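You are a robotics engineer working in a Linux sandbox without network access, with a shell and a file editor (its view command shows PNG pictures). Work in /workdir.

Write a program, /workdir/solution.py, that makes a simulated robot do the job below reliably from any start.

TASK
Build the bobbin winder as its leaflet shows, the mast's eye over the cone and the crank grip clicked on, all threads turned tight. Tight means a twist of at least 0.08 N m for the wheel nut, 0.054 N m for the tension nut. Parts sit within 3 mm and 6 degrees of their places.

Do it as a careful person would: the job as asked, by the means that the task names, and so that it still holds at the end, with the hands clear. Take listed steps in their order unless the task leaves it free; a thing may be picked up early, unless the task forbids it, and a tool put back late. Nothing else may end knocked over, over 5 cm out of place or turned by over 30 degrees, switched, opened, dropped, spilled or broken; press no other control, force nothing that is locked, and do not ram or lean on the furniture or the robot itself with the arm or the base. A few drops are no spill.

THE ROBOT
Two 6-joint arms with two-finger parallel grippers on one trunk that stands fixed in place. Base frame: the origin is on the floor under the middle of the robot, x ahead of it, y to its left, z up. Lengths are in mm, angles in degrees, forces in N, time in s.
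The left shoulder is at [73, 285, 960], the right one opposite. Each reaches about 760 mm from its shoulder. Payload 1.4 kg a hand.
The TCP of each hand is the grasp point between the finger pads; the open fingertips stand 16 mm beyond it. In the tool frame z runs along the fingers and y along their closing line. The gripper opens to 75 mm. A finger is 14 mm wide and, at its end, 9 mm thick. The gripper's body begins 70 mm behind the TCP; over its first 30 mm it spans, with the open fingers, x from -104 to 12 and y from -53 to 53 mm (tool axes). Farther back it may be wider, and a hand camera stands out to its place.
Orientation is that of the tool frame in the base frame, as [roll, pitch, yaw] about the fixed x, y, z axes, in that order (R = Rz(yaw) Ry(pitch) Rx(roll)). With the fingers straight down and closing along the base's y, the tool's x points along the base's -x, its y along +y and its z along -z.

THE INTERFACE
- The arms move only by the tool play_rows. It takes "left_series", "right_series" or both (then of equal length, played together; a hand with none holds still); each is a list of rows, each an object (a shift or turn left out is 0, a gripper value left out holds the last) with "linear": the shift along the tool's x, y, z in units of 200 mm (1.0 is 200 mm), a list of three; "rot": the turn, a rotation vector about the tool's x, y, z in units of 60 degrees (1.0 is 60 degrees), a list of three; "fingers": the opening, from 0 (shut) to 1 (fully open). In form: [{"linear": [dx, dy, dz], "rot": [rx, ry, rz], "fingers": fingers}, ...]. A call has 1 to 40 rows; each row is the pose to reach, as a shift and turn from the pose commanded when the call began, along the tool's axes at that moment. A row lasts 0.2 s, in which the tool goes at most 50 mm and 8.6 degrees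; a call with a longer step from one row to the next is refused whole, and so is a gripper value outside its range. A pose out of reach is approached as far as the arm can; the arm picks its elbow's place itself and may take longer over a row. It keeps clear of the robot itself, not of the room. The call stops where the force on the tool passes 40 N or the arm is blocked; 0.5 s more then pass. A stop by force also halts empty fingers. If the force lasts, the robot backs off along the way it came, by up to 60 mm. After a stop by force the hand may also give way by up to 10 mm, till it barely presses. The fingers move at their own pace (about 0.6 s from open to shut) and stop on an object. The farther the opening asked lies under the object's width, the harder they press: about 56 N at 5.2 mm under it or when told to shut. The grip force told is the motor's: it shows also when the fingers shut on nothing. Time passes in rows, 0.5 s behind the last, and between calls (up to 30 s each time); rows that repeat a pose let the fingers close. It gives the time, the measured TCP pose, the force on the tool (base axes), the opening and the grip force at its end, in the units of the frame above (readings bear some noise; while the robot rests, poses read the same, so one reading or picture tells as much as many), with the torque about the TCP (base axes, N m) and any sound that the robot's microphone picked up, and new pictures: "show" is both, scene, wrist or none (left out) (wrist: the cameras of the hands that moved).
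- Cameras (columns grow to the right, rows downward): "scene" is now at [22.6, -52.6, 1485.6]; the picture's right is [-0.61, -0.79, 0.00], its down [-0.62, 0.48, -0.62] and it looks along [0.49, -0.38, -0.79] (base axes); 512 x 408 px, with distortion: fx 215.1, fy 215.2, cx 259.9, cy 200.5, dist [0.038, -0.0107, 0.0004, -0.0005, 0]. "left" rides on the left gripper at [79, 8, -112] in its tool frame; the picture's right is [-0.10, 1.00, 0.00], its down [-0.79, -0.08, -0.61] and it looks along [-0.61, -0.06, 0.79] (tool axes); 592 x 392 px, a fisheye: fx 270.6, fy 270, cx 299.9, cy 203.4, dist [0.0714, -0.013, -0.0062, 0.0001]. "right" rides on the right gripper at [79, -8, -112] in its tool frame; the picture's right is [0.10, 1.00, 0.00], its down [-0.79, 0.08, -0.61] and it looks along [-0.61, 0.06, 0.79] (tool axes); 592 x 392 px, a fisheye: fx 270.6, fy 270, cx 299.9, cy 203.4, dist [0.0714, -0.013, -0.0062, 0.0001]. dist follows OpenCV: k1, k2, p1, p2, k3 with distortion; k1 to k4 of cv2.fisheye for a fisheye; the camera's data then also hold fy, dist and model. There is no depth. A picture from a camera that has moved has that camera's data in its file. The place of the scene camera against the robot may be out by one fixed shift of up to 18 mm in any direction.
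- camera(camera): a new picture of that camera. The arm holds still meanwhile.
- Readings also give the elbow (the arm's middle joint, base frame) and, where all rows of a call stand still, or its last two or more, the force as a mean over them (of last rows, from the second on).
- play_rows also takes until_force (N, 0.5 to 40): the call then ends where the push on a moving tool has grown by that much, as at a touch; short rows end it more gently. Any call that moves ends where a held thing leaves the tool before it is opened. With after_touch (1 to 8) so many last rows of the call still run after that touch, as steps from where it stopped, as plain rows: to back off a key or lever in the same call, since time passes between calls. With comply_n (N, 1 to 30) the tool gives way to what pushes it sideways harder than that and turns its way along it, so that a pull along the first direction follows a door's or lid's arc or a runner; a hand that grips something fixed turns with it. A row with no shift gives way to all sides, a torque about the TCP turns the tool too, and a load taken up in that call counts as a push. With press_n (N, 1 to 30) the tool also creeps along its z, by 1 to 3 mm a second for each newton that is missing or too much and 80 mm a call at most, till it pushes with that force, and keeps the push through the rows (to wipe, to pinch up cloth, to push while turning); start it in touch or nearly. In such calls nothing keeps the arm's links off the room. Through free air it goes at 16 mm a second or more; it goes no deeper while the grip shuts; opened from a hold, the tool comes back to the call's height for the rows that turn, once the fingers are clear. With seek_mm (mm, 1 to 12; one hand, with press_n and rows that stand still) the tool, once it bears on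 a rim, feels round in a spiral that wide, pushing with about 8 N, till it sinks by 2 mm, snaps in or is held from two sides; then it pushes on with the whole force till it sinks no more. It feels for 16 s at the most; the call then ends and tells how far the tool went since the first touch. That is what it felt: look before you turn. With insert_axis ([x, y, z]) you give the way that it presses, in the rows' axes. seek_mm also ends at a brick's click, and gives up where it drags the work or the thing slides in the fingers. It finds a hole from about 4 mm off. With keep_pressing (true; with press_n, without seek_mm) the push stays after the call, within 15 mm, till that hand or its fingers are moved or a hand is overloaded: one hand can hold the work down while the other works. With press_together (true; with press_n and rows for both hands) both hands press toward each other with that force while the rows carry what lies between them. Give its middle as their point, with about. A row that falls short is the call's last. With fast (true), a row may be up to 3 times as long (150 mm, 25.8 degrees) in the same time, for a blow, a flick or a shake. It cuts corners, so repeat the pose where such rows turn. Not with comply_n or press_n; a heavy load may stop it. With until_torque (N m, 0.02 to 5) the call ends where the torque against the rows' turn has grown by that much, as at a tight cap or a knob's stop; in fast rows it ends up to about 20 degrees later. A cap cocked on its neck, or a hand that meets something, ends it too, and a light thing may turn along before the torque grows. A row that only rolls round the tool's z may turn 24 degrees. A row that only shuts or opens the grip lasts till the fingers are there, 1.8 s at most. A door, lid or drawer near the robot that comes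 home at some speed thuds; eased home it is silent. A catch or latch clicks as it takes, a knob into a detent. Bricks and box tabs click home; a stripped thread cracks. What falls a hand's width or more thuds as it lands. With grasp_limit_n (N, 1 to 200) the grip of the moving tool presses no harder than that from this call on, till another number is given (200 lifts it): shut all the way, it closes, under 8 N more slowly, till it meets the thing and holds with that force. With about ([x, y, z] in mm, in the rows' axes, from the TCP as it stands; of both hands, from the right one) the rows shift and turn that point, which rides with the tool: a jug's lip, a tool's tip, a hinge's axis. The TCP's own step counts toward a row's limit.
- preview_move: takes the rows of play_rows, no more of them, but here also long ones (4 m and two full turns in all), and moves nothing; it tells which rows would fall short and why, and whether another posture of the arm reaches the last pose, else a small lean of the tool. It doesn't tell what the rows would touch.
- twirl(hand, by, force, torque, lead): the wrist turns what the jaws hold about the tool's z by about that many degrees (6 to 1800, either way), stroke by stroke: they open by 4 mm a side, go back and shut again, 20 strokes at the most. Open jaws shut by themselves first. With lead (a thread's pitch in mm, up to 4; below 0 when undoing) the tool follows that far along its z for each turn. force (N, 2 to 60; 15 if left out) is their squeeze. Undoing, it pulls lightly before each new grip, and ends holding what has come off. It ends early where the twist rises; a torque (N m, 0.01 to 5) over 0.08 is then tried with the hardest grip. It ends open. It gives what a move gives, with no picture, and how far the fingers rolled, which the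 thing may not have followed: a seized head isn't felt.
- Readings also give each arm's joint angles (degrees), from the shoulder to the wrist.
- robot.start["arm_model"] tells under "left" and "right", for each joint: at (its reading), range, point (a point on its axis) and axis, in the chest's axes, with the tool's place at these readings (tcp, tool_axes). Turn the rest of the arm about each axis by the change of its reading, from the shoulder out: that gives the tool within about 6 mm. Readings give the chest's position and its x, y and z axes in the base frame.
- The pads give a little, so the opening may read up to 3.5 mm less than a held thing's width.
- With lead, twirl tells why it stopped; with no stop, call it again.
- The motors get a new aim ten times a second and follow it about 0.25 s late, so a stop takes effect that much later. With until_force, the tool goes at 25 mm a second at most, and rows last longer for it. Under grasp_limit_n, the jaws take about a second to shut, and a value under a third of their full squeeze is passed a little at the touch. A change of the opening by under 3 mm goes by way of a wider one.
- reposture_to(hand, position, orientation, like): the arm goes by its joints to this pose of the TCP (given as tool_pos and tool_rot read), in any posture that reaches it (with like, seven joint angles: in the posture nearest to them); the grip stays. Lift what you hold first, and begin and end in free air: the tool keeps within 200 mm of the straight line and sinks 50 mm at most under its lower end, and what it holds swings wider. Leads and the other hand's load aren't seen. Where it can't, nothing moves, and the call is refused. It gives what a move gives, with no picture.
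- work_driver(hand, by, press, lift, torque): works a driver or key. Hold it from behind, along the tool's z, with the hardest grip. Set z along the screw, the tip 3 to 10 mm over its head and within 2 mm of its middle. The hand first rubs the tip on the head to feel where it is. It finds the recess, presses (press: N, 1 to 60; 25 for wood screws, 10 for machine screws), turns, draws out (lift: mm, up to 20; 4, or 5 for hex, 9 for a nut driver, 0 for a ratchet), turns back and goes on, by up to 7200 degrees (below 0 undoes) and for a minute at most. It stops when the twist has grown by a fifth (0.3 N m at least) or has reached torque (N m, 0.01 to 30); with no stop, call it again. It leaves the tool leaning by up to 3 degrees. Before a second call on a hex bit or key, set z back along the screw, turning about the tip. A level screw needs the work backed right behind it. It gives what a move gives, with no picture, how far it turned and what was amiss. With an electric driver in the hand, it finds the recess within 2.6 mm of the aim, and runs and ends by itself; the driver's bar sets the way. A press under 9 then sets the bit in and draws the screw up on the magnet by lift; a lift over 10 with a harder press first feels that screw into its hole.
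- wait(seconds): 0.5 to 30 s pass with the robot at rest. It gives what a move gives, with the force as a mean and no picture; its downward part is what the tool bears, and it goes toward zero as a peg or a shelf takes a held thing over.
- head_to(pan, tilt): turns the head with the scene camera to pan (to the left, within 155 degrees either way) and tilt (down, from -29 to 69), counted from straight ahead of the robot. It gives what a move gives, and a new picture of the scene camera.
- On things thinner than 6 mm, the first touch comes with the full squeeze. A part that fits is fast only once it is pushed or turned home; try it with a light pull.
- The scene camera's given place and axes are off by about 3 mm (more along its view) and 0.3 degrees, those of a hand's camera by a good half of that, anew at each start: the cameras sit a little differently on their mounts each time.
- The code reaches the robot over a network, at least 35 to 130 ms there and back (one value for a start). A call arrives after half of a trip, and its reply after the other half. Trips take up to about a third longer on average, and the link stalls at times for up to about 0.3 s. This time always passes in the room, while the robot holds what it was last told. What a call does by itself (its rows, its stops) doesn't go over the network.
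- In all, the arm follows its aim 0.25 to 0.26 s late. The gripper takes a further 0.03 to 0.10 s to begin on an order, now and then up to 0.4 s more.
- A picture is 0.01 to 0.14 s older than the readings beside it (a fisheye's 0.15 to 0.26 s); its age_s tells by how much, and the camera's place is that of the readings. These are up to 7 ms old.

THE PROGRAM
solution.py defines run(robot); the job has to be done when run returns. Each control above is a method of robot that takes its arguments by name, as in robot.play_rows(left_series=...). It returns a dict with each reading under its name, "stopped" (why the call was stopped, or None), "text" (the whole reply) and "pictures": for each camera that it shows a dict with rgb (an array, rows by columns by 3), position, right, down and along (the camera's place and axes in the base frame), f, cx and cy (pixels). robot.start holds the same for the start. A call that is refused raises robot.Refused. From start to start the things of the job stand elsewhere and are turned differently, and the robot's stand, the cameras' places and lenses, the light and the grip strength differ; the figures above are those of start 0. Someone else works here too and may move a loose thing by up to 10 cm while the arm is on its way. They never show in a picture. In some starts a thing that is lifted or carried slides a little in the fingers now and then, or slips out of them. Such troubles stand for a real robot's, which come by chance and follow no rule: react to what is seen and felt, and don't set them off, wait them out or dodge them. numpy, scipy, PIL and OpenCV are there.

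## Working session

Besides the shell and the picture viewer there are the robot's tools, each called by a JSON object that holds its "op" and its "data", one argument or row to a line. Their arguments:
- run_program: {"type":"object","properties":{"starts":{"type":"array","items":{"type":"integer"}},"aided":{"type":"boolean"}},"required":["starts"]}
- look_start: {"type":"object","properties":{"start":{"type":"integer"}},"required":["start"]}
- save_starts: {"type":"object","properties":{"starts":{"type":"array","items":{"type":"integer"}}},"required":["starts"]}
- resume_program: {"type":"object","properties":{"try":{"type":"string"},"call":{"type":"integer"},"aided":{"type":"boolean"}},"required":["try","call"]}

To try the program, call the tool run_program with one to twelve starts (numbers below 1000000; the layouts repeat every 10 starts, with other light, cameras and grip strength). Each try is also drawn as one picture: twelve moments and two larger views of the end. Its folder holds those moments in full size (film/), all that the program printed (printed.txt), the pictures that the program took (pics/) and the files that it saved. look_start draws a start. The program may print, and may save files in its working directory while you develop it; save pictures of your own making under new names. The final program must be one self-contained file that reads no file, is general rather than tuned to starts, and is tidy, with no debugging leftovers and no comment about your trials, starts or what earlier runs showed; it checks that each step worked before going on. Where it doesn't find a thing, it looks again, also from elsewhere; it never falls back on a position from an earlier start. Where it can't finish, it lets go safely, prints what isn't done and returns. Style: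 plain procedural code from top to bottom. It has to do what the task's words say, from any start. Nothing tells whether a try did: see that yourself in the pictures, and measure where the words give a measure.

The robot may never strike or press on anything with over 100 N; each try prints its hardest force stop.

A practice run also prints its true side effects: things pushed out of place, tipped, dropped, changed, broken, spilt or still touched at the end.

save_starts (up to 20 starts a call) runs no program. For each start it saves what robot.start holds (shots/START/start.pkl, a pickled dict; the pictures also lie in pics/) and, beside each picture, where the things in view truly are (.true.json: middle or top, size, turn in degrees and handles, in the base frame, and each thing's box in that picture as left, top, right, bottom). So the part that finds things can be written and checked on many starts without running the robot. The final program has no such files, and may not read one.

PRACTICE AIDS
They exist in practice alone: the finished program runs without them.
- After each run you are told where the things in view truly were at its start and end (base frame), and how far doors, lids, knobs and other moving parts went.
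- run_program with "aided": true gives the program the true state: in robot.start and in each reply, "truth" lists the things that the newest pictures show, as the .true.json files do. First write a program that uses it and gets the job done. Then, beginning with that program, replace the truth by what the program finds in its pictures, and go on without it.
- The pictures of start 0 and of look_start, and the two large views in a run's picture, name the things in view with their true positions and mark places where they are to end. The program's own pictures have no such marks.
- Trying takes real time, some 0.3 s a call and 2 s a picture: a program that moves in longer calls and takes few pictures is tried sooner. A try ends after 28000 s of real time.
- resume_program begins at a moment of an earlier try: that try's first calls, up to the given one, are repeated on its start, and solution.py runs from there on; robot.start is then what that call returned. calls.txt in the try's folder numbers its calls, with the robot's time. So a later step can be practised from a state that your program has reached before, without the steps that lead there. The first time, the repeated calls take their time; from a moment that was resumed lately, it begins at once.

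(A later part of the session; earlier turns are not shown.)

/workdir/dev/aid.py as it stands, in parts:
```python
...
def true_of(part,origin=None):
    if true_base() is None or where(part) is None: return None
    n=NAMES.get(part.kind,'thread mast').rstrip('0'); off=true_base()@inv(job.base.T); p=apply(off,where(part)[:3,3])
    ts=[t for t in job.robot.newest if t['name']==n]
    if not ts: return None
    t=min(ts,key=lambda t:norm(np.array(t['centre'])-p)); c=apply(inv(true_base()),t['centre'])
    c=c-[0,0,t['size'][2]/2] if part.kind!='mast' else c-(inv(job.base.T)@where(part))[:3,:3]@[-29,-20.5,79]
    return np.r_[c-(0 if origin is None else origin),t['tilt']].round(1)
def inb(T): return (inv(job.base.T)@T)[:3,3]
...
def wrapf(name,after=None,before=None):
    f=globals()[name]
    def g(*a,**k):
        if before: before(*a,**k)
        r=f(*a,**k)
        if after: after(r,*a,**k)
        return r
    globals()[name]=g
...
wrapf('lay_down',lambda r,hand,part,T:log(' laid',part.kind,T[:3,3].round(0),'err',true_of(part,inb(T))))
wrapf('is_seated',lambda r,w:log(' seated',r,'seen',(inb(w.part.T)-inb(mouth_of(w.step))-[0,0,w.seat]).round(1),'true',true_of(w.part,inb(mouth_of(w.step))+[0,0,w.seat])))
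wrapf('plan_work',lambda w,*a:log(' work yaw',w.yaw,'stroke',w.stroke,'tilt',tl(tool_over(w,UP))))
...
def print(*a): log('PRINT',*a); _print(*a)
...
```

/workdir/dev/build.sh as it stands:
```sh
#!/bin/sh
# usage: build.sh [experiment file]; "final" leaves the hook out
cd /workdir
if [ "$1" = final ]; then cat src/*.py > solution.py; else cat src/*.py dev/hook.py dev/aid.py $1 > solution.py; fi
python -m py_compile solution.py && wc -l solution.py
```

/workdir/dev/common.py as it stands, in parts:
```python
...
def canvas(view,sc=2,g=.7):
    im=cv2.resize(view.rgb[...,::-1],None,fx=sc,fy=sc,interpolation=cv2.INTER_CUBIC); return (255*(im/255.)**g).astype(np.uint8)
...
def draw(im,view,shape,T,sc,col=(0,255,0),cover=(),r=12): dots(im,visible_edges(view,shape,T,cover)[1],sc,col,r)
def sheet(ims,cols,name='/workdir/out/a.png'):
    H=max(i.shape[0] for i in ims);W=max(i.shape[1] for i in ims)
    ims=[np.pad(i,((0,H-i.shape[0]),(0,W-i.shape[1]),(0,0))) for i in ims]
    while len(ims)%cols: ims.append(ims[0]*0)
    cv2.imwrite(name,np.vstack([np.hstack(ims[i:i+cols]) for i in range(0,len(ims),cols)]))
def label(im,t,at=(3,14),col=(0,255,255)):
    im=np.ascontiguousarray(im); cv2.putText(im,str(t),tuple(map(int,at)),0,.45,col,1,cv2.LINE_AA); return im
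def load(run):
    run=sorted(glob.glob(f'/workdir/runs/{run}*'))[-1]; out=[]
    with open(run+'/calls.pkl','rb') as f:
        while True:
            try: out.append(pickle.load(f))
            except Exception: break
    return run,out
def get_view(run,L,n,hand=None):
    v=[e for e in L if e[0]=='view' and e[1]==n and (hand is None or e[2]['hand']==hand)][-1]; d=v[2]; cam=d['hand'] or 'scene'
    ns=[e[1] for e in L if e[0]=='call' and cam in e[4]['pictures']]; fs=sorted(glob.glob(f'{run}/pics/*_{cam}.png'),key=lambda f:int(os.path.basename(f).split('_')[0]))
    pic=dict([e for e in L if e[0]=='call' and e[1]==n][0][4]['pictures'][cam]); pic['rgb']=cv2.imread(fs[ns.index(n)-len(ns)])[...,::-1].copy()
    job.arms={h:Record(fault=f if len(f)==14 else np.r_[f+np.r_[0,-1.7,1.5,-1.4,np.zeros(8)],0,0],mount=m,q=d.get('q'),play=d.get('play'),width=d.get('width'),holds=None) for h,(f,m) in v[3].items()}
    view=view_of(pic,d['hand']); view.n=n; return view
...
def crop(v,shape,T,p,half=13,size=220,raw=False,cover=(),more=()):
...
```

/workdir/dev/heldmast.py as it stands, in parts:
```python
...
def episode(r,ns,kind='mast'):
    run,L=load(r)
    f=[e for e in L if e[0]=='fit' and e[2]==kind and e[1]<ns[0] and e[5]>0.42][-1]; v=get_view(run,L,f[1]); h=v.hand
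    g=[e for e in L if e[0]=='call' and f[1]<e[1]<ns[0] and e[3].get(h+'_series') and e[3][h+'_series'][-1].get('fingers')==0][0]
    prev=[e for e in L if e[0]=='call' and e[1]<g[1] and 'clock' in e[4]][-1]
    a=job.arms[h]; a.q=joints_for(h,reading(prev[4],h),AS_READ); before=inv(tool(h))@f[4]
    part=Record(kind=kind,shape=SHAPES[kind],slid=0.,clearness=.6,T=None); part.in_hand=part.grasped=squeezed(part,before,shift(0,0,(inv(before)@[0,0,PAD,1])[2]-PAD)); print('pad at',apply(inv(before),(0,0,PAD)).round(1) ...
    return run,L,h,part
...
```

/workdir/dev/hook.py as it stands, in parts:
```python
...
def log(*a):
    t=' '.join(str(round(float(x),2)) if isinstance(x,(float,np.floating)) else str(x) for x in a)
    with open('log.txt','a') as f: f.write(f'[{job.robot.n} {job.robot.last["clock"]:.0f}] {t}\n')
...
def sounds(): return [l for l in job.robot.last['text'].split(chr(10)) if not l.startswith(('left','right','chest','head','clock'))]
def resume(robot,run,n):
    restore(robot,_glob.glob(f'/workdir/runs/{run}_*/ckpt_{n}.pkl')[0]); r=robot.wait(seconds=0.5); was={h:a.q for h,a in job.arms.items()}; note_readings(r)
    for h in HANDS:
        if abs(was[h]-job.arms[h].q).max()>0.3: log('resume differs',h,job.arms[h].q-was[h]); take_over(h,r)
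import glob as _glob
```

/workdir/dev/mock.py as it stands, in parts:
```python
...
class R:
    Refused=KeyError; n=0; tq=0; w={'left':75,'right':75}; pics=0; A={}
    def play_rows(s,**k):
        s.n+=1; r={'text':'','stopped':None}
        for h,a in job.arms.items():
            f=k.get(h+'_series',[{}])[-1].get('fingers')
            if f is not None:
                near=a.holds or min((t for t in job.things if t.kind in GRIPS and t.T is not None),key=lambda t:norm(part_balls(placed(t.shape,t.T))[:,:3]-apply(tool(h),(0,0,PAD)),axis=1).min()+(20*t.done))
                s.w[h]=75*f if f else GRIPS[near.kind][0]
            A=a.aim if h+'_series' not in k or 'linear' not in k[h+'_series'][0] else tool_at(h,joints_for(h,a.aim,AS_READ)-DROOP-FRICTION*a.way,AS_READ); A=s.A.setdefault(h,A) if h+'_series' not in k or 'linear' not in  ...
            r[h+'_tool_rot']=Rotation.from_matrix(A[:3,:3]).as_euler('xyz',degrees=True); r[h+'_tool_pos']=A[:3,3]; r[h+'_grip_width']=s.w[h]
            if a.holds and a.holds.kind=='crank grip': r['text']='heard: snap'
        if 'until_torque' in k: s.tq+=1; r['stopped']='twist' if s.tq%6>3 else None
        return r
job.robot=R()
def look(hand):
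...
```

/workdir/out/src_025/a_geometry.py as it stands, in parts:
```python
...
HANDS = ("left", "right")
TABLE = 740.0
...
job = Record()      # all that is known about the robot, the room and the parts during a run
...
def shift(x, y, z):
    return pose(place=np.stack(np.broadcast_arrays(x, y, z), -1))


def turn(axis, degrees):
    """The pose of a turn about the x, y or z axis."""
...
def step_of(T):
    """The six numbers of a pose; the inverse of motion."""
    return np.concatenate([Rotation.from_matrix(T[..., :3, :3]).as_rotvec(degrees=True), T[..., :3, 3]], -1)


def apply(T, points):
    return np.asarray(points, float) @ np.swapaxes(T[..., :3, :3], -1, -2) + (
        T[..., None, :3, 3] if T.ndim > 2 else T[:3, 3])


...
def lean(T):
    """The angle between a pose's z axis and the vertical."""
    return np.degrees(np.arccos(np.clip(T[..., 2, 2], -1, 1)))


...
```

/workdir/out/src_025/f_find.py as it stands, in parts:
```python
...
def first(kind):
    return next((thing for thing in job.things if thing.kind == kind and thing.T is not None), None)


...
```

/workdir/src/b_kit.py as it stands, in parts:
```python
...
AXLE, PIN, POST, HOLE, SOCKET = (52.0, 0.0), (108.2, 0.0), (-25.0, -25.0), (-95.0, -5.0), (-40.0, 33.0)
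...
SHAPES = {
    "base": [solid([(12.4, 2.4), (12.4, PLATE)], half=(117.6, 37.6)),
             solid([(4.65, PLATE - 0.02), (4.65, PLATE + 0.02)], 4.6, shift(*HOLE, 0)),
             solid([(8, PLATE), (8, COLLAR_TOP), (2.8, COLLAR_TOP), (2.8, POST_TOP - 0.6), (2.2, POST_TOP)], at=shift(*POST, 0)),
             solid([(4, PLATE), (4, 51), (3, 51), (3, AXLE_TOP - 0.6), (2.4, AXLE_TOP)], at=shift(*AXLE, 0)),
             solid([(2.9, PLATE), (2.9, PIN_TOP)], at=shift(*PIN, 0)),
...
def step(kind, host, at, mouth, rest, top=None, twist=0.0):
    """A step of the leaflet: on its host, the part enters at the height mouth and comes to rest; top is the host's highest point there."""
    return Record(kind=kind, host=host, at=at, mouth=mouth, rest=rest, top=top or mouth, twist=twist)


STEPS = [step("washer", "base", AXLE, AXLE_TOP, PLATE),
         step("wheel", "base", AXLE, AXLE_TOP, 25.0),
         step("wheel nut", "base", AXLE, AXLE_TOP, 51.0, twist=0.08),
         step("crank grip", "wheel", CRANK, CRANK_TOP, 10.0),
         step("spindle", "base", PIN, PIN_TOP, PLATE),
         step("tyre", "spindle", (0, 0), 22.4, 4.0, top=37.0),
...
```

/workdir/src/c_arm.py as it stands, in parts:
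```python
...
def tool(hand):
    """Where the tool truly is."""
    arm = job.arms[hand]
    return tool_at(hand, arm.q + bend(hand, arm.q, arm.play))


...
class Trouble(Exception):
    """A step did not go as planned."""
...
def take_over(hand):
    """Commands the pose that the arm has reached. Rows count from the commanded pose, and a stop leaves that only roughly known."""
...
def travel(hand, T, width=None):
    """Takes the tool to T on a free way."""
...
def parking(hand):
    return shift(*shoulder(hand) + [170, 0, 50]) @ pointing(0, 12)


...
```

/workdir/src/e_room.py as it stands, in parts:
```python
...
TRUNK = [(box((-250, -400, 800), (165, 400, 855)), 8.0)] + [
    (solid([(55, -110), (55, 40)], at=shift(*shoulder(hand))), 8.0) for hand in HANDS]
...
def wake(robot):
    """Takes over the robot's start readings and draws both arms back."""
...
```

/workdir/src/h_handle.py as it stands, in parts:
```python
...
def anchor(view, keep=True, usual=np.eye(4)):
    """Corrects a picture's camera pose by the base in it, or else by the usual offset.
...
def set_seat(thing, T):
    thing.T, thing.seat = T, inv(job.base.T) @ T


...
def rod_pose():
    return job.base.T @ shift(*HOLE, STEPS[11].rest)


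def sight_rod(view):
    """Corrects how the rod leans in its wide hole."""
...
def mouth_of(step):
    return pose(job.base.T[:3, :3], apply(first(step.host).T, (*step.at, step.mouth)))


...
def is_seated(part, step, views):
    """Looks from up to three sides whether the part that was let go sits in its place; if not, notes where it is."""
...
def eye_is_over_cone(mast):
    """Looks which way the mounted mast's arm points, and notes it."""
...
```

```bash
cd /workdir; python - <<'E'
s=open('dev/aid.py').read()
old=[l for l in s.split('\n') if l.startswith("wrapf('is_seated'")][0]
new="""wrapf('is_seated',lambda r,part,step,views:log(' seated',r,len(views),'seen',None if part.T is None else (inb(part.T)-inb(mouth_of(step))-[0,0,step.rest-step.mouth]).round(1),'true',true_of(part,inb(mouth_of(step))+[0,0,step.rest-step.mouth])))
wrapf('lower_cone',lambda r,w:log('  cone lowered',r))
wrapf('sight_rod',lambda r,v:log('   rod top',(inb(first('rod').T@shift(0,0,85))-[*HOLE,91]).round(1),'true',true_of(first('rod'),np.array([*HOLE,6]))))
_call0=call
def call(control,**k):
    try: return _call0(control,**k)
    except Trouble as t: log('  REFUSED',t); raise
def _tk0(hand): job.tk=(job.arms[hand].q,job.robot.last['clock'])
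def _tk1(r,hand):
    d=job.arms[hand].q-job.tk[0]
    if abs(d).max()>0.35: log('  takeover moved',d.round(1),job.robot.last['clock']-job.tk[1])
wrapf('take_over',_tk1,_tk0)"""
s=s.replace(old,new); open('dev/aid.py','w').write(s)
s=open('dev/hook.py').read(); s=s.replace("take_over(h,r)","take_over(h)"); open('dev/hook.py','w').write(s)
s=open('dev/mock.py').read()
s=s.replace("    def play_rows(s,**k):","    def reposture_to(s,**k): return s.play_rows()\n    def play_rows(s,**k):")
s=s.replace("r[h+'_grip_width']=s.w[h]","r[h+'_grip_width']=s.w[h]; r[h+'_joint angles']=[0]*7")
s=s.replace("job.robot=R()","job.robot=R(); job.reply=job.robot.play_rows()")
open('dev/mock.py','w').write(s)
E
cat src/e_room.py; timeout 550 python dev/mock.py 024_start64 2>&1 | tail -30
```

```text
# ------------------------------------------------------------------ the room

LEAFLET_WIDTH, LEAFLET_LEAN = 416.0, 20.0
LEAFLET = [solid([(0.1, 0), (0.1, 312)], at=turn("y", LEAFLET_LEAN) @ shift(1.5, 0, 0), half=(1.5, LEAFLET_WIDTH / 2))]
TRUNK = [(box((-250, -400, 800), (165, 400, 855)), 8.0)] + [
    (solid([(55, -110), (55, 40)], at=shift(*shoulder(hand))), 8.0) for hand in HANDS]


def flat_map(view, frame, xs, ys):
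    """The picture laid on a grid in the frame's xy plane, as log colours; NaN where it shows nothing."""
    x, y = np.meshgrid(xs, ys, indexing="ij")
    uv = pixels(view, apply(frame, np.stack([x, y, 0 * x], -1)))
    return np.where(shown(view, uv)[..., None], np.log(sample(view.rgb, uv).astype(np.float32) + 10), np.nan)


def band(grey, rows, columns):
    """For each cell, the mean over a rectangle that is given relative to it."""
    mean = cv2.blur(grey, (columns[1] - columns[0], rows[1] - rows[0]))
    return np.roll(mean, (-(rows[0] + rows[1]) // 2, -(columns[0] + columns[1]) // 2), (0, 1))


def best_place(view, centre, yaws, reach, rate, z=0.0):
    """The level pose round centre that rate likes best; rate gets a grey map with cells of 4 mm."""
    grid, best = np.arange(-reach - 300, reach + 300, 4.0), (-np.inf, None)
    for yaw in yaws:
        frame = shift(centre[0], centre[1], TABLE) @ turn("z", yaw)
        grey = flat_map(view, frame @ shift(0, 0, z), grid, grid).mean(2)
        scores = rate(np.nan_to_num(grey, nan=np.nanmedian(grey)).astype(np.float32))[75:-75, 75:-75]
        i, j = np.unravel_index(np.argmax(scores), scores.shape)
        if scores[i, j] > best[0]:
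            best = scores[i, j], frame @ shift(grid[i + 75], grid[j + 75], 0)
    return best


def rate_base(grey):
    """A dark, even plate of 260 x 100 mm with something lighter on all sides."""
    inside = np.maximum.reduce([band(grey, (a, a + 15), (-10, 10)) for a in (-30, -15, 0, 15)])
    sides = [band(grey, (a, a + 28), c) for a in (-28, 0) for c in ((-19, -15), (15, 19))]
    sides += [band(grey, r, (-10, 10)) for r in ((-39, -35), (35, 39))]
    steps = np.minimum(np.array(sides) - inside, 0.5)
    return steps.mean(0) + steps.min(0)


def rate_leaflet(grey):
    """The light foot of the leaflet, with the darker table before it."""
    steps = [band(grey, (0, 3), (c, c + 26)) - band(grey, (-3, 0), (c, c + 26)) for c in range(-52, 52, 26)]
    return np.minimum(steps, 0.7).mean(0)


def centre_leaflet(view, leaflet):
    """Shifts the leaflet along its foot to where its two sides show."""
    ys, half = np.arange(-340, 340, 2.0), int(LEAFLET_WIDTH / 4)
    grey = flat_map(view, leaflet @ turn("y", LEAFLET_LEAN - 90), np.arange(10, 150, 4.0), ys).mean(2)
    rise = np.clip(np.nan_to_num(grey[:, 4:] - grey[:, :-4]), -0.5, 0.5).sum(0)
    return leaflet @ shift(0, ys[half + 2:][np.argmax(rise[:-2 * half] - rise[2 * half:])], 0)


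def find_tape(view):
    """The bench's frame: on the rightmost yellow tape, with x along it and away from the robot."""
    ys, found = np.arange(-700, 500, 3.0), []
    for yaw in np.arange(-85, 85, 1.0):
        r, g, b = np.moveaxis(flat_map(view, turn("z", yaw) @ shift(0, 0, TABLE), np.arange(200, 900, 8.0), ys), 2, 0)
        yellow = np.nan_to_num(g - b - abs(r - g))
        ridge = np.clip(yellow - np.maximum(np.roll(yellow, 5, 1), np.roll(yellow, -5, 1)), -0.02, 0.25).mean(0)
        found += [(score, yaw, y) for score, y in zip(np.convolve(ridge, [0.25, 0.5, 0.25], "same"), ys) if score > 0.02]
    score, yaw, y = max(found, default=(0, 0, 0))
    score, yaw, y = max([f for f in found if f[0] > 0.6 * score and f[2] < y - 300] or [(score, yaw, y)])
    return score, turn("z", yaw) @ shift(0, y, TABLE)


def find_bench(view):
    """The poses of the bench (level with the leaflet's foot), the leaflet and the base, or None."""
    tape_score, bench = find_tape(view)
    yaw = heading(bench[:3, 0])
    leaflet_score, leaflet = max((best_place(view, apply(bench, (x, -250, 0)), yaw + np.arange(-7, 8), 100, rate_leaflet)
                                  for x in (550, 700, 850)), key=lambda found: found[0])
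    leaflet = centre_leaflet(view, leaflet)
    bench = bench @ shift((inv(bench) @ leaflet)[0, 3], 0, 0)
    _, base = best_place(view, apply(bench, (-170, -220, 0)), range(0, 180, 5), 140, rate_base, 15)
    base_score, base = best_place(view, base[:3, 3], heading(base[:3, 0]) + np.arange(-4, 5), 16, rate_base, 15)
    return (bench, leaflet, base) if tape_score > 0.04 and leaflet_score > 0.3 and base_score > 0.25 else None


def find_wall(views, bench):
    """How far right of the tape the table meets the side wall."""
    ys, steps = np.arange(-650, -550, 2.0), 0
    for view in views:
        grey = flat_map(view, bench, np.arange(-380, 120, 5.0), ys).mean(2)
        steps = steps + np.clip(np.nan_to_num(np.roll(grey, 3, 1) - np.roll(grey, -3, 1)), -0.3, 0.3).sum(0)
    return -ys[4:-4][np.argmax(np.convolve(steps, np.ones(5), "same")[4:-4])]


def set_room(bench, leaflet, wall, doubt):
    """Notes the fixed obstacles, each with a padding for the doubt about its place."""
    job.bench, job.leaflet, job.wall = bench, leaflet, wall
    other_leaflet = [solid([(0.1, 0), (0.1, 312)], at=turn("y", LEAFLET_LEAN) @ shift(1.5, 380, 0), half=(1.5, 300))]
    job.room = [(box((-400, -1200, 700), (1500, 1200, TABLE)), 0.0), *TRUNK,
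                (placed([box((-1500, -wall - 200, -100), (900, -wall, 900))], bench)[0], doubt),
                (placed(LEAFLET, leaflet)[0], doubt), (placed(other_leaflet, bench)[0], 22.0)]


def sight_gaps(eyes, target, slabs):
    """How narrowly the line from each eye to the target passes the obstacles."""
    share = np.linspace(0.1, 0.88, 20)[:, None]
    return clearance(eyes[..., None, :] + share * (target - eyes[..., None, :]), np.zeros(20), slabs, 15.0).min(-1)


def viewpoints(hand, target, distances):
    """Free tool poses from which the hand's camera shows the target above the fingers."""
    distance, tilt, yaw = (a.ravel() for a in np.meshgrid(distances, range(-30, 50, 10), range(-60, 61, 15)))
    middle = apply(job.arms[hand].mount, unit(np.array([0, -0.38, 1])) * distance[:, None])
    tools = shift(*target) @ pointing(heading(target - shoulder(hand)) + yaw, tilt) @ pose(place=-middle)
    tools = tools[gaps_at(hand, tools, 75, obstacles(hand, parked=True), load_of(hand)).min(-1) > 25]
    return tools[sight_gaps((tools @ mount(hand))[:, :3, 3], target, slabs_of(TRUNK)) > 0] if len(tools) else tools


def rate_views(hand, target, distance, before=(), skip=()):
    """Viewpoints and their costs: best from this distance, steeply, and not as in the pictures before."""
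    tools = viewpoints(hand, target, distance * np.array([1, 1.2, 1.5, 1.9]))
    if not len(tools):
        return tools, np.zeros(0)
    eyes = (tools @ mount(hand))[:, :3, 3]
    away = unit(eyes - target)
    cost = norm(eyes - target, axis=1) / distance + 1.2 * (1 - away[:, 2]) + (joints_for(hand, tools)[:, 5] / 130) ** 2
    cost += np.maximum(10 - sight_gaps(eyes, target, obstacles(skip=skip, room=False)), 0) / 8
    for view in before:
        cost += np.maximum(0.7 - norm(away - unit(view.T[:3, 3] - target), axis=1), 0) * 2
    return tools, cost


def look_at(target, distance, hands=HANDS, before=(), skip=()):
    """A picture of the target from the hand that sees it best."""
    options = [(c + 0.15 * is_parked(hand), hand, T) for hand in hands for T, c in zip(*rate_views(hand, target, distance, before, skip))]
    if not options:
        raise Trouble("no hand can look at that place")
    _, hand, T = min(options, key=lambda option: option[0])
    travel(hand, T, None if job.arms[hand].holds else 75)
    return look(hand)


def scan_bench():
    """Pictures that cover the bench between the leaflet, the wall and the other kit."""
    targets = [apply(job.bench, (x, y, 10)) for y, xs in zip(np.linspace(30, 110 - job.wall, 3), [(-130, -320), (-320, -130), (-70, -300)])
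               for x in xs]
    return [look_at(target, 270) for target in targets]


def others(thing, near, reach=260):
    """The solids of the other things round a place."""
    return [s for t in job.things if t is not thing and t.T is not None and norm(where(t)[:2, 3] - near[:2]) < reach
            for s in placed(t.shape, where(t))]


def sight_base(view, search=0.0, keep=True):
    """Fits the base in a picture, widening the search as needed, and keeps a good fit for the calibration."""
    base, cover = job.base, others(job.base, job.base.T[:3, 3])
    found = fit(view, base.shape, base.T, (0.6, 0.6, 0.6, 3, 3, 2), 0, cover)
    if search > 0 or found.score < 0.55 and found.count > 70:
        guesses = ([np.eye(4)] if not search else turn("z", np.arange(-24, 25, 3)) if search > 60 else
                   [turn("z", a) @ shift(0, 0, z) for a in (-6, -3, 0, 3, 6) for z in (-12, 0, 12)])
        again = fit(view, base.shape, base.T, (3, 3, 4, 30, 30, 12), search or 8, cover if search < 60 else (), guesses)
        found = again if again.score > found.score + 0.02 else found
    found.good = found.score > 0.5 and found.count > 70
    if found.good and keep:
        remember(found, base)
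    return found


def where(thing):
    for hand, arm in job.arms.items():
        if arm.holds is thing:
            return tool(hand) @ thing.in_hand
    return thing.T


def calibrate_arm(hand):
    """Looks at the base from several sides; gives the pictures."""
    spots, views, been = viewpoints(hand, job.base.T[:3, 3], (230, 300, 380, 470)), [], []
    if not len(spots):
        return views
    distance = norm(spots[:, :3, 3] - job.base.T[:3, 3], axis=1)
    joints = joints_for(hand, spots)
    been.append(np.argmin(abs(distance - 220) + 3 * abs(joints[:, 5]) + abs(lean(spots) - 170)))
    for _ in range(5):
        been.append(np.argmax(norm(joints[:, None] - joints[been], axis=2).min(1) - 0.15 * distance))
    for spot in spots[been[:1] + sorted(been[1:], key=lambda i: joints[i, 5])]:
        travel(hand, spot, 75)
        view = look(hand)
        fingers = fit_fingers(view)
        if fingers.score > 0.45:
            remember(fingers)
        known = sum(s.hand == hand and s.site is job.base for s in job.sightings)
        if not any(s.site for s in job.sightings):
            job.base.T = max((job.base.T @ turn("z", a) for a in (0, 180)),
                             key=lambda T: fit(view, job.base.shape, T, (3, 3, 4, 30, 30, 10), 45).score)
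        sight_base(view, 45 if known < 2 else 20)
        calibrate()
        views.append(view)
    return views


def new_thing(kind, T=None):
    thing = Record(kind=kind, shape=SHAPES[kind], T=T, doubt=None, seat=None, done=False, wrong_yaws=[])
    job.things.append(thing)
    return thing


def wake(robot):
    """Takes over the robot's start readings and draws both arms back."""
    vars(job).clear()
    vars(job).update(robot=robot, things=[], sightings=[], heard=[], room=TRUNK, unknown=[], rng=np.random.default_rng(0), arms={
        hand: Record(q=None, aim=None, play=0.0, fault=USUAL_FAULT, holds=None) for hand in HANDS})
    note_readings(robot.start)
    for hand, arm in job.arms.items():
        arm.mount = inv(arm.aim) @ camera_pose(robot.start["pictures"][hand])
    for hand in HANDS:
        take_over(hand)
    for hand in HANDS:
        slide(hand, parking(hand), 25)


def survey_room():
    """Finds the bench and the base with the head camera, then calibrates both arms on the base."""
    first = job.robot.start["head pan, tilt"][0]
    for pan, tilt in ((first, 55), (first - 20, 50), (first + 20, 50), (0, 45)):
        scene = view_of(call("head_to", pan=pan, tilt=tilt)["pictures"]["scene"])
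        found = find_bench(scene)
        if found:
            break
    else:
        raise Trouble("the bench and the winder's base were not found")
    bench, leaflet, base = found
    wall = find_wall([scene], bench)
    set_room(bench, leaflet, wall, 25.0)
    job.base, views = new_thing("base", base), []
    job.unknown = [(placed([box((-430, -wall, 0), (0, 150, 80))], bench)[0], 0.0)]
    for hand in sorted(HANDS, key=lambda h: norm(shoulder(h) - base[:3, 3])):
        views += calibrate_arm(hand)[:1]
    for view in scan_bench():
        sight_base(view, 20)
        views.append(view)
    calibrate()
    for view in views:
        view.T = eye_of(view)
    offset = shift(*(job.base.T - base)[:3, 3])
    set_room(offset @ bench, offset @ leaflet, find_wall(views, offset @ bench), 7.0)
    return views

  pick washer left | washer 22 8 1s
  pick mast right  pick wheel left | wheel 63 22 4s
  pick wheel nut left | wheel nut 102 33 2s
  pick crank grip left | crank grip 119 41 2s
  pick spindle left | spindle 137 50 2s
  pick tyre left | tyre 154 58 1s
  pick bobbin left | bobbin 170 66 2s
  pick disc left | disc 188 74 2s
  pick disc left | disc 206 82 2s
  pick spring left | spring 223 90 1s
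  pick tension nut left | tension nut 266 101 1s
  pick rod left | rod 282 109 1s
  pick seat left | seat 305 117 2s
  pick cone left | cone 322 128 1s
  pick mast right  pick mast left | mast 362 141 14s
```

```bash
cd /workdir; sed -i 's/part.in_hand=part.grasped=squeezed(part,before,shift(0,0,(inv(before)@\[0,0,PAD,1\])\[2\]-PAD));/note_hold(part,before,shift(0,0,(inv(before)@[0,0,PAD,1])[2]-PAD));/' dev/heldmast.py; timeout 500 python dev/heldmast.py 2>&1 | tail -40
```

```text
pad at [ 0.5 -4.1 81.4]
70:1130 sc 0.75 [-1.2  0.3  0.1  0.  -0.6  0.1]
70:1132 sc 0.73 [-1.8  1.6 -0.1 -0.9 -0.7 -0.5] base 0.78/125 err [0.1 0.8 0.9] tilt 1.3/2 yaw 0/5
70:1134 sc 0.75 [-2.9  1.5 -0.5 -0.9 -0.8 -0.5] base 0.82/210 err [0.2 0.6 0.2] tilt 0.4/1 yaw 1/4
pad at [ 6.1 -5.8 78.8]
78:1388 sc 0.45 [-2.3  0.2 -0.4  0.2 -0.4  0.2]
78:1390 sc 0.40 [ 0.3 -0.5  0.3  0.3  0.4  0.2] base 0.89/131 err [-1.3 -1.4  0.9] tilt 1.9/1 yaw -10/-8
78:1392 sc 0.42 [-0.7 -0.3 -0.2  0.3  0.3  0.3] base 0.85/147 err [-0.8 -1.7  0.6] tilt 1.8/1 yaw -7/-6
78:1401 sc 0.39 [-0.9 -0.1 -0.2  0.3  0.2  0.3] base 0.88/152 err [-0.5 -2.4  0.5] tilt 1.5/0 yaw -6/-5
pad at [  2.3  -8.9 103.9]
74:1163 sc 0.57 [ 0.6  0.7 -0.2 -2.7  0.6  1.3]
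74:1165 sc 0.52 [ 0.2  1.   0.  -2.8  0.6  1.3] base 0.88/40 err [ 0.2  0.9 -1.2] tilt 0.7/1 yaw 1/1
pad at [  3.9  -6.7 105.7]
76:1144 sc 0.38 [ 0.2 -0.3 -0.4  0.   0.6  0. ]
76:1146 sc 0.26 [ 0.3  0.4 -0.1  0.2  0.2 -0.2] base 0.40/57 err [-1.8  0.7 -1. ] tilt 0.6/1 yaw -0/2
pad at [  6.   -7.9 102.7]
74:1208 sc 0.30 [ 0.3 -0.1 -0.2 -1.4  0.2  1.3]
74:1210 sc 0.24 [-0.4  0.3  0.1  0.2  0.  -0.2] base 0.45/65 err [-1.3  1.6 -3.4] tilt 0.4/2 yaw -1/4
pad at [  2.   -5.8 106.1]
76:1189 sc 0.43 [-0.   0.3 -0.2  0.5  0.9 -0.3]
76:1191 sc 0.49 [-0.6  0.7  0.7 -0.4  0.   0.1] base 0.38/57 err [-1.2 -0.9 -1.2] tilt 0.1/1 yaw -1/-1
```

View /workdir/out/a.png

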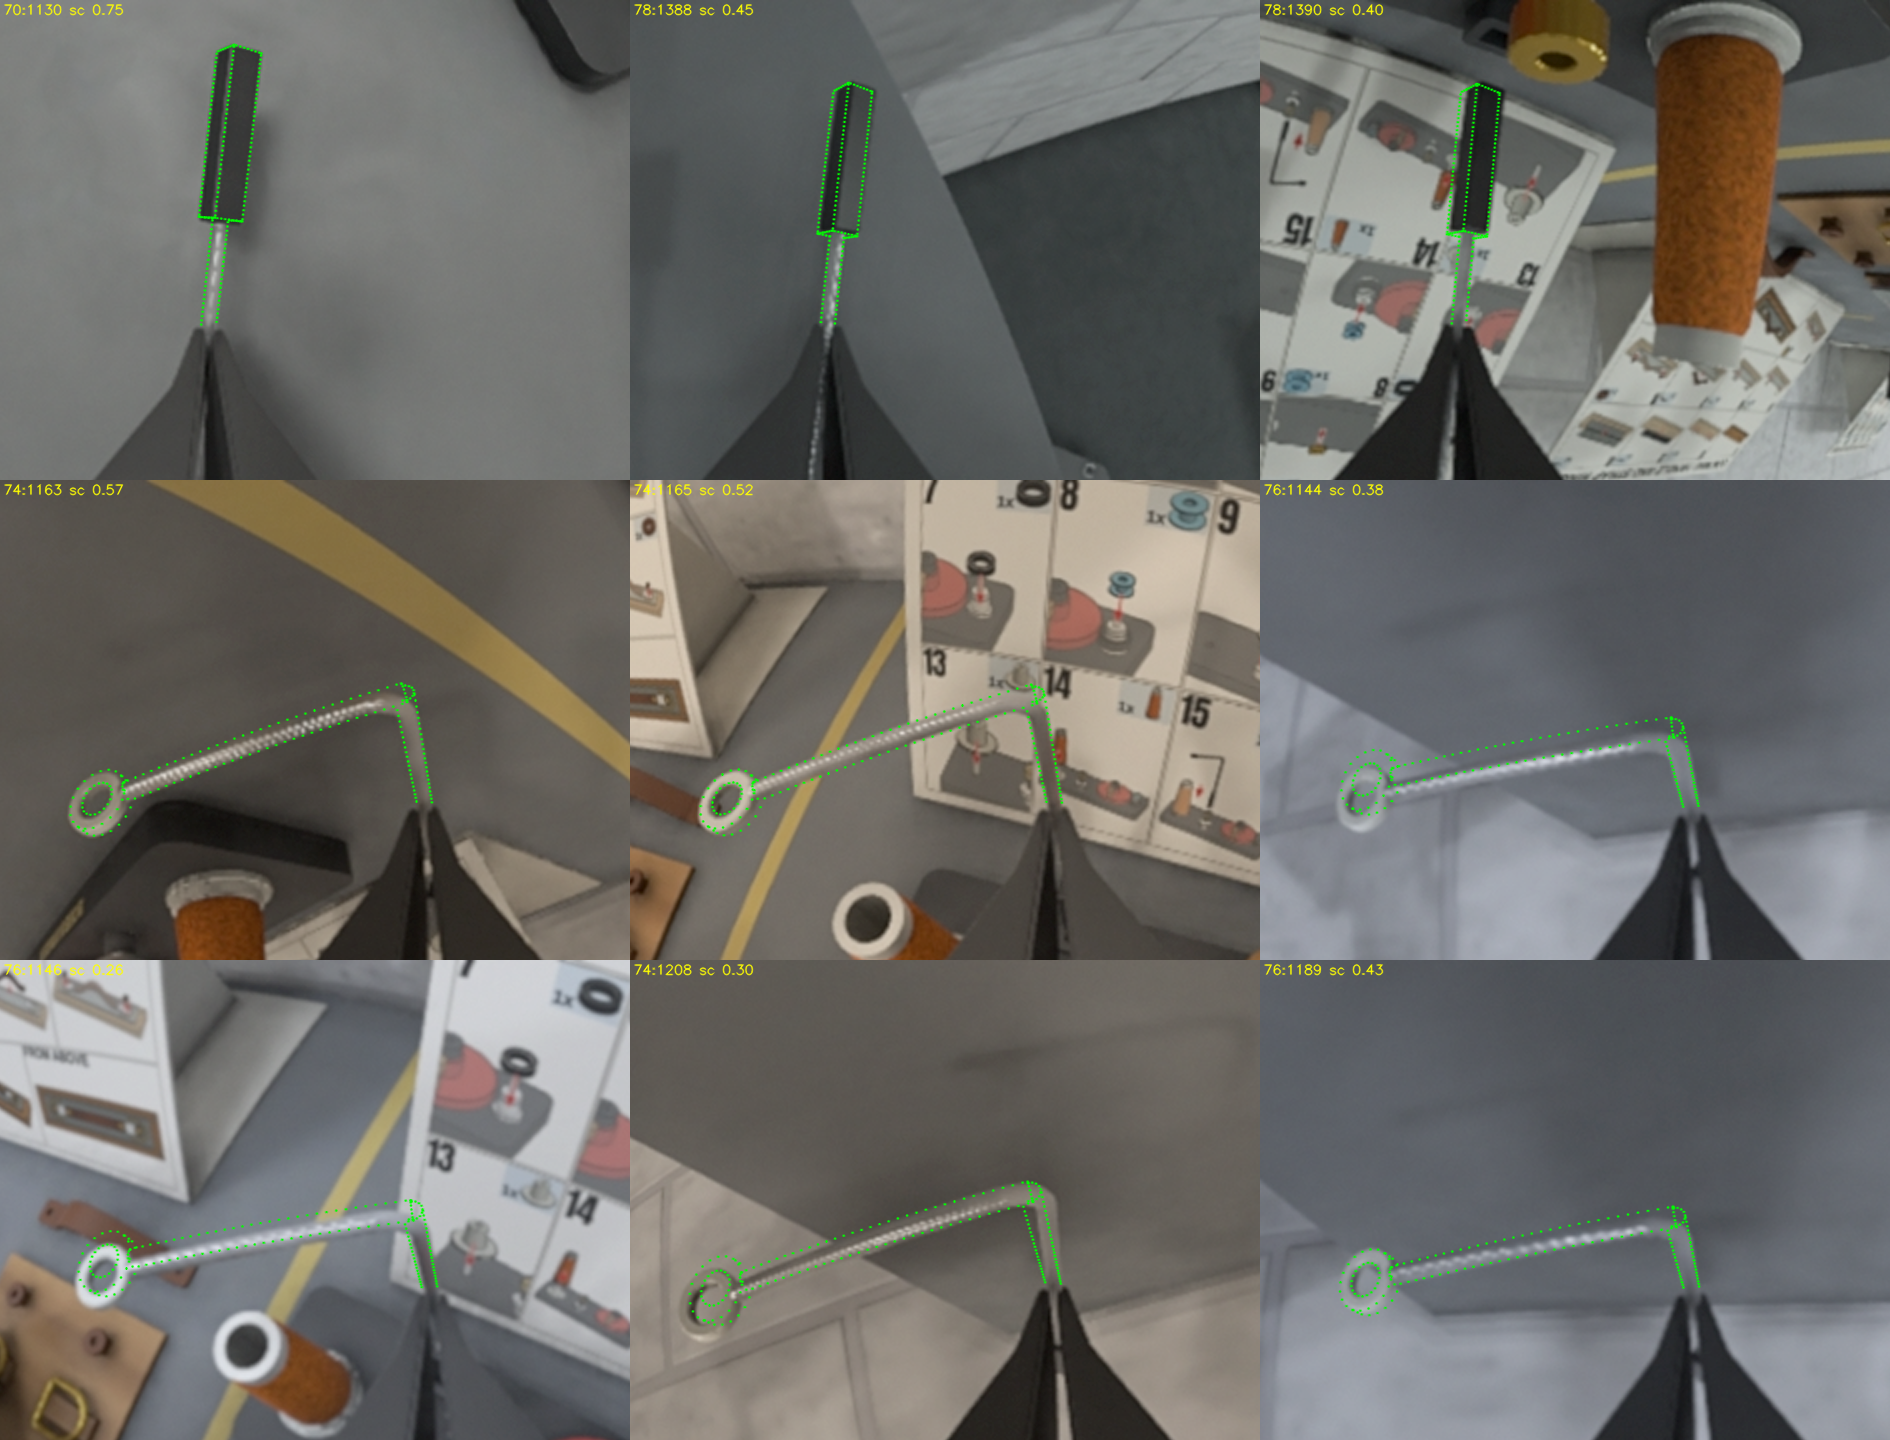

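```bash
cd /workdir; cat > dev/exp11.py <<'E'
def main(robot):
    wake(robot); job.things=[]; job.room=TRUNK
    for h in HANDS:
        for T in (shift(60,0,-30)@parking(h)@turn('z',60), shift(100,0,-50)@parking(h)@turn('z',-100)@turn('y',20), parking(h)):
            t=job.robot.last['clock']; q=job.arms[h].q; take_over(h); print(h,'dq',(job.arms[h].q-q).round(2),'dt',round(job.robot.last['clock']-t,2),sounds(),job.robot.last['stopped'])
            travel(h,T); print('  miss',step_of(inv(T)@tool(h)).round(1))
E
dev/build.sh dev/exp11.py
cat > dev/seattest.py <<'E'
exec(open('/workdir/dev/common.py').read())
def state(run,n):
    f=[f for f in sorted(glob.glob(run+'/ckpt_*'),key=lambda f:int(f.split('_')[-1][:-4])) if int(f.split('_')[-1][:-4])<=n][-1]
    st,_=pickle.load(open(f,'rb')); job.base=st['base']; job.things=st['things']; job.sightings=[]; job.rng=np.random.default_rng(0); job.unknown=[]
    for t in job.things: t.shape=SHAPES[t.kind]
def truth(L,n,name):
    e=[e for e in L if e[0]=='call' and e[1]<=n and any(t['name']==name for t in e[4].get('truth',[]))][-1]; t=[t for t in e[4]['truth'] if t['name']==name][0]
    return t
def tb(L,n,name):
    b=truth(L,n,'winder base'); B=shift(*b['centre'][:2],TABLE)@turn('z',b['yaw']); t=truth(L,n,name); return apply(inv(B),t['centre']).round(1),t['tilt']
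if __name__=='__main__':
  ims=[]
  for r,lo,hi in (('025_start70',1141,1150),('025_start78',1418,1426)):
    run,L=load(r); state(run,lo); ns=[e[1] for e in L if e[0]=='view' and lo<=e[1]<=hi]; print(r,ns,tb(L,ns[-1],'thread mast'))
    mast=[t for t in job.things if t.kind=='mast'][0]
    for k in range(len(ns)):
        vs=[get_view(run,L,n) for n in ns[k:]+ns[:k]]; it=iter(vs[1:]+vs+vs)
        look_at=lambda *a,**k: next(it)
        def find_again(t): raise Trouble('x')
        mast.T=job.base.T@shift(*SOCKET,6); views=[vs[0]]; ok=is_seated(mast,STEPS[-1],views); print('  ',ns[k],ok,len(views),step_of(shift(*-np.r_[SOCKET,6])@mast.seat).round(1))
        im=canvas(vs[0],1.5,.8); draw(im,vs[0],mast.shape,mast.T,1.5,r=9); ims.append(label(im,ns[k]))
    vs=[get_view(run,L,n) for n in ns[-2:]]; it=iter(vs); print('  eye',eye_is_over_cone(mast))
  sheet(ims[:6],2)
E
timeout 500 python dev/seattest.py
```

```text
2434 solution.py
025_start70 [1143, 1145, 1147, 1149] (array([-70.2,  10.9,  85. ]), 1)
The mast shows poorly in its place, and nowhere else.
   1143 True 3 [0. 0. 0. 0. 0. 0.]
   1145 True 1 [ 0.1  0.2  0.6 -0.5  0.   0. ]
   1147 True 1 [-0.7 -0.8  1.9 -0.6 -0.3 -1.2]
The mast shows poorly in its place, and nowhere else.
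   1149 True 3 [0. 0. 0. 0. 0. 0.]
  eye True
025_start78 [1420, 1422, 1424, 1426] (array([-70.2,  13.1,  85. ]), 1)
   1420 True 1 [-0.1 -0.3  0.1  0.2 -0.4 -0.2]
   1422 True 1 [-0.3  0.1 -0.3 -0.7 -0.6 -0.6]
   1424 True 1 [-0.4 -0.3  0.2  0.2 -0.1 -0.2]
   1426 True 1 [-0.  -0.2 -0.7  0.3 -0.2 -0.4]
  eye True
```

{"op": "run_program", "data": {
  "starts": [0],
  "aided": true
}}

```text
start 0: the program ran to its end; ended at 49 s after 22 calls; force stops 0; side effects: none; picture: runs/026_start0/film.png
truly, at the start (base frame, mm): winder base middle [572.0, -241.0, 772.0], turned -82.0 degrees; thrust washer middle [402.0, -104.0, 755.0], turned -80.0 degrees; drive wheel middle [468.0, -608.0, 753.0], turned 116.0 degrees; winder spindle middle [496.0, -476.0, 758.0], turned 66.0 degrees; rubber tyre middle [407.0, -299.0, 744.0], turned -126.0 degrees; plastic bobbin middle [342.0, -234.0, 746.0], turned -16.0 degrees; tension disc middle [412.0, -163.0, 755.0], turned -80.0 degrees; tension disc middle [422.0, -222.0, 755.0], turned -80.0 degrees; tension spring middle [383.0, -387.0, 748.0], turned 47.0 degrees; cone rod middle [589.0, -444.0, 788.0], turned -81.0 degrees; cone seat middle [356.0, -513.0, 754.0], turned 75.0 degrees; winding cone middle [280.0, -401.0, 788.0], turned 39.0 degrees; thread mast middle [524.0, -548.0, 748.0], turned 77.0 degrees; wheel nut middle [424.0, -436.0, 745.0], turned 25.0 degrees; crank grip middle [459.0, -349.0, 757.0], turned 119.0 degrees; tension nut middle [296.0, -256.0, 745.0], turned -93.0 degrees
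truly, at the end (base frame, mm): winder base middle [572.0, -241.0, 772.0], turned -82.0 degrees; thrust washer middle [402.0, -104.0, 755.0], turned -80.0 degrees; drive wheel middle [468.0, -608.0, 753.0], turned 116.0 degrees; winder spindle middle [496.0, -476.0, 758.0], turned 66.0 degrees; rubber tyre middle [407.0, -299.0, 744.0], turned -126.0 degrees; plastic bobbin middle [342.0, -234.0, 746.0], turned -16.0 degrees; tension disc middle [412.0, -163.0, 755.0], turned -80.0 degrees; tension disc middle [422.0, -222.0, 755.0], turned -80.0 degrees; tension spring middle [383.0, -387.0, 748.0], turned 47.0 degrees; cone rod middle [589.0, -444.0, 788.0], turned -81.0 degrees; cone seat middle [356.0, -513.0, 754.0], turned 75.0 degrees; winding cone middle [280.0, -401.0, 788.0], turned 39.0 degrees; thread mast middle [524.0, -548.0, 748.0], turned 77.0 degrees; wheel nut middle [424.0, -436.0, 745.0], turned 25.0 degrees; crank grip middle [459.0, -349.0, 757.0], turned 119.0 degrees; tension nut middle [296.0, -256.0, 745.0], turned -93.0 degrees
left dq [-0.15  0.02 -0.01 -0.01  0.13  0.15] dt 0.8 [] None
  miss [ 0.5  0.5 -0.3  1.1 -0.3  1.6]
left dq [ 0.02 -0.01 -0.02  0.03  0.01  0.08] dt 0.8 [] None
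  miss [-0.3  0.3  0.  -0.6  1.   1.2]
left dq [-0.09 -0.03 -0.02  0.02  0.09 -0.02] dt 0.8 [] None
  miss [ 0.1  0.  -0.1  0.  -0.7 -1.1]
right dq [0. 0. 0. 0. 0. 0.] dt 0.8 [] None
  miss [ 0.1 -0.  -0.2  0.7  0.6  0.8]
right dq [ 0.05 -0.01 -0.01  0.03  0.01  0.05] dt 0.8 [] None
  miss [-0.4 -0.1  0.2 -0.3  1.1  0.7]
right dq [-0.11  0.02 -0.06  0.05  0.09 -0.11] dt 0.9 [] None
  miss [-0.  -0.4 -0.1 -0.   0.4 -0.9]
```

```bash
cd /workdir; cat > dev/rodtest.py <<'E'
exec(open('/workdir/dev/seattest.py').read().split("if __name__")[0])
ims=[]
for r in ('025_start70','025_start72','025_start74','025_start76','025_start78'):
    run,L=load(r); lines=open(run+'/log.txt').read().split('\n'); i=[k for k,l in enumerate(lines) if 'STEP seat' in l][0]; j=[k for k,l in enumerate(lines) if 'RESULT seat' in l or 'STEP cone' in l][0]
    ns=[int(l[1:].split()[0]) for l in lines[i:j] if ' near ' in l][:4]
    for n in ns:
        state(run,n); v=get_view(run,L,n); anchor(v,False); rod=first('rod'); set_seat(rod,rod_pose()); 
        for t in job.things:
            if t.kind=='seat': t.T=None
        t0=time.time(); sight_rod(v); c,tilt=tb(L,n,'cone rod')
        print(r,n,'mid',(apply(rod.seat,(0,0,42.5))-c).round(1),'lean',lean(rod.seat).round(1),tilt,round(time.time()-t0,1))
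        if n==ns[0] or n==ns[-1]: ims.append(label(crop(v,rod.shape,rod.T,(0,0,60),half=60,size=330),n))
sheet(ims,5)
E
timeout 500 python dev/rodtest.py
```

```text
025_start70 543 mid [-0.1  0.8  0.5] lean 0.1 0 0.5
025_start70 545 mid [-0.3  0.9  0.5] lean 0.0 0 0.5
025_start70 553 mid [-0.   2.1 -0.5] lean 2.9 6 0.5
025_start70 563 mid [-0.8  3.9 -0.5] lean 0.1 6 0.5
025_start72 977 mid [0.4 0.1 0.5] lean 0.7 0 0.5
025_start72 979 mid [ 0.1 -0.2  0.6] lean 0.2 0 0.5
025_start72 988 mid [ 0.2 -0.   0.5] lean 0.4 0 0.5
025_start72 997 mid [-0.  -0.4 -0.5] lean 3.1 4 0.5
025_start74 850 mid [ 0.7 -0.6  0.5] lean 0.3 0 0.6
025_start74 852 mid [ 0.4 -0.6  0.5] lean 0.1 0 0.6
025_start76 702 mid [0.2 0.9 0.5] lean 0.4 0 0.6
025_start76 704 mid [-0.6 -0.2  0.4] lean 0.6 0 0.5
025_start76 713 mid [ 2.1 -1.4 -0.5] lean 0.2 5 0.5
025_start76 726 mid [-0.2  0.2  0.4] lean 0.4 0 0.5
025_start78 645 mid [-3.7 -1.   0.3] lean 5.9 0 0.5
025_start78 647 mid [0.4 0.  0.5] lean 0.7 0 0.5
025_start78 655 mid [-0.1 -1.   0.5] lean 0.1 0 0.5
025_start78 665 mid [-5.  -1.8  0.2] lean 6.6 0 0.5
```

View /workdir/out/a.png

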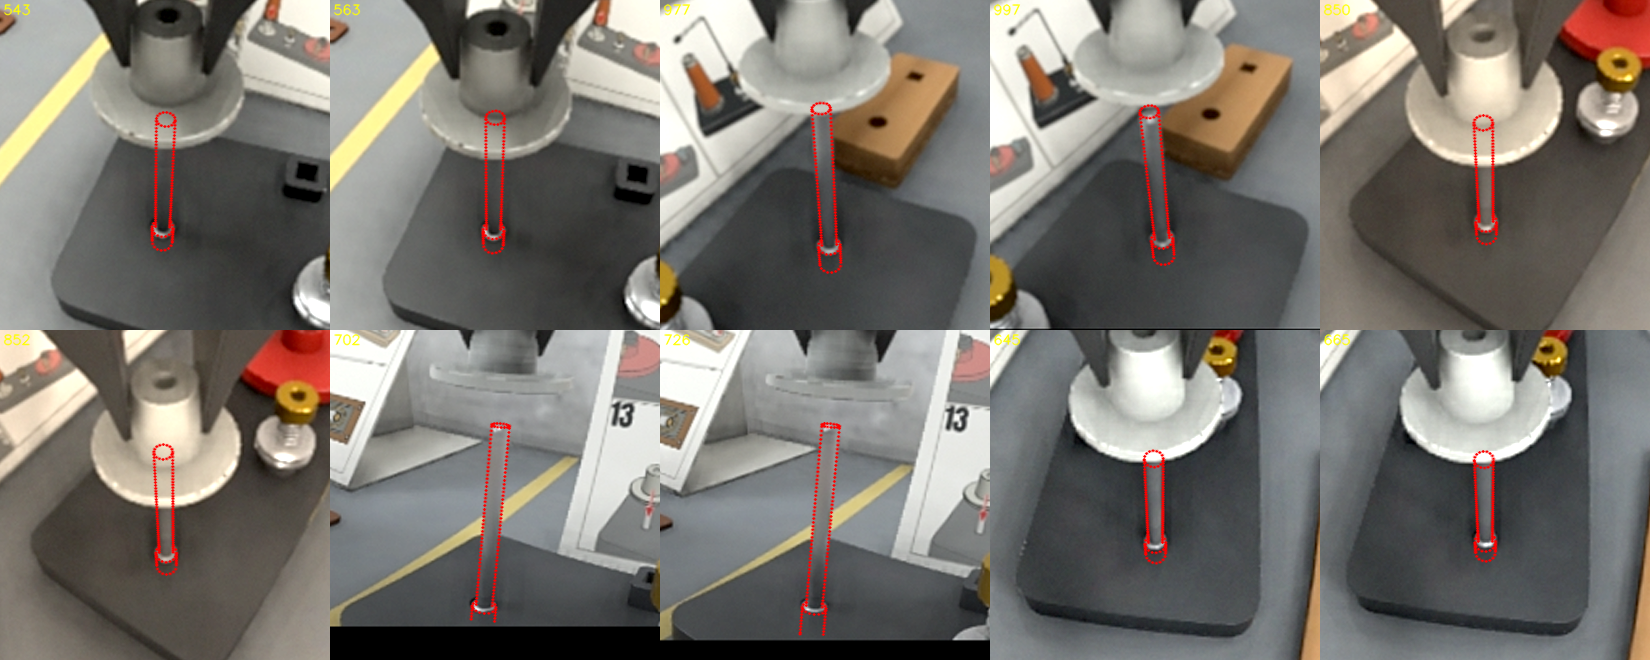

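```bash
cd /workdir; dev/build.sh; cp -r src out/src_027
```

```text
2428 solution.py
```

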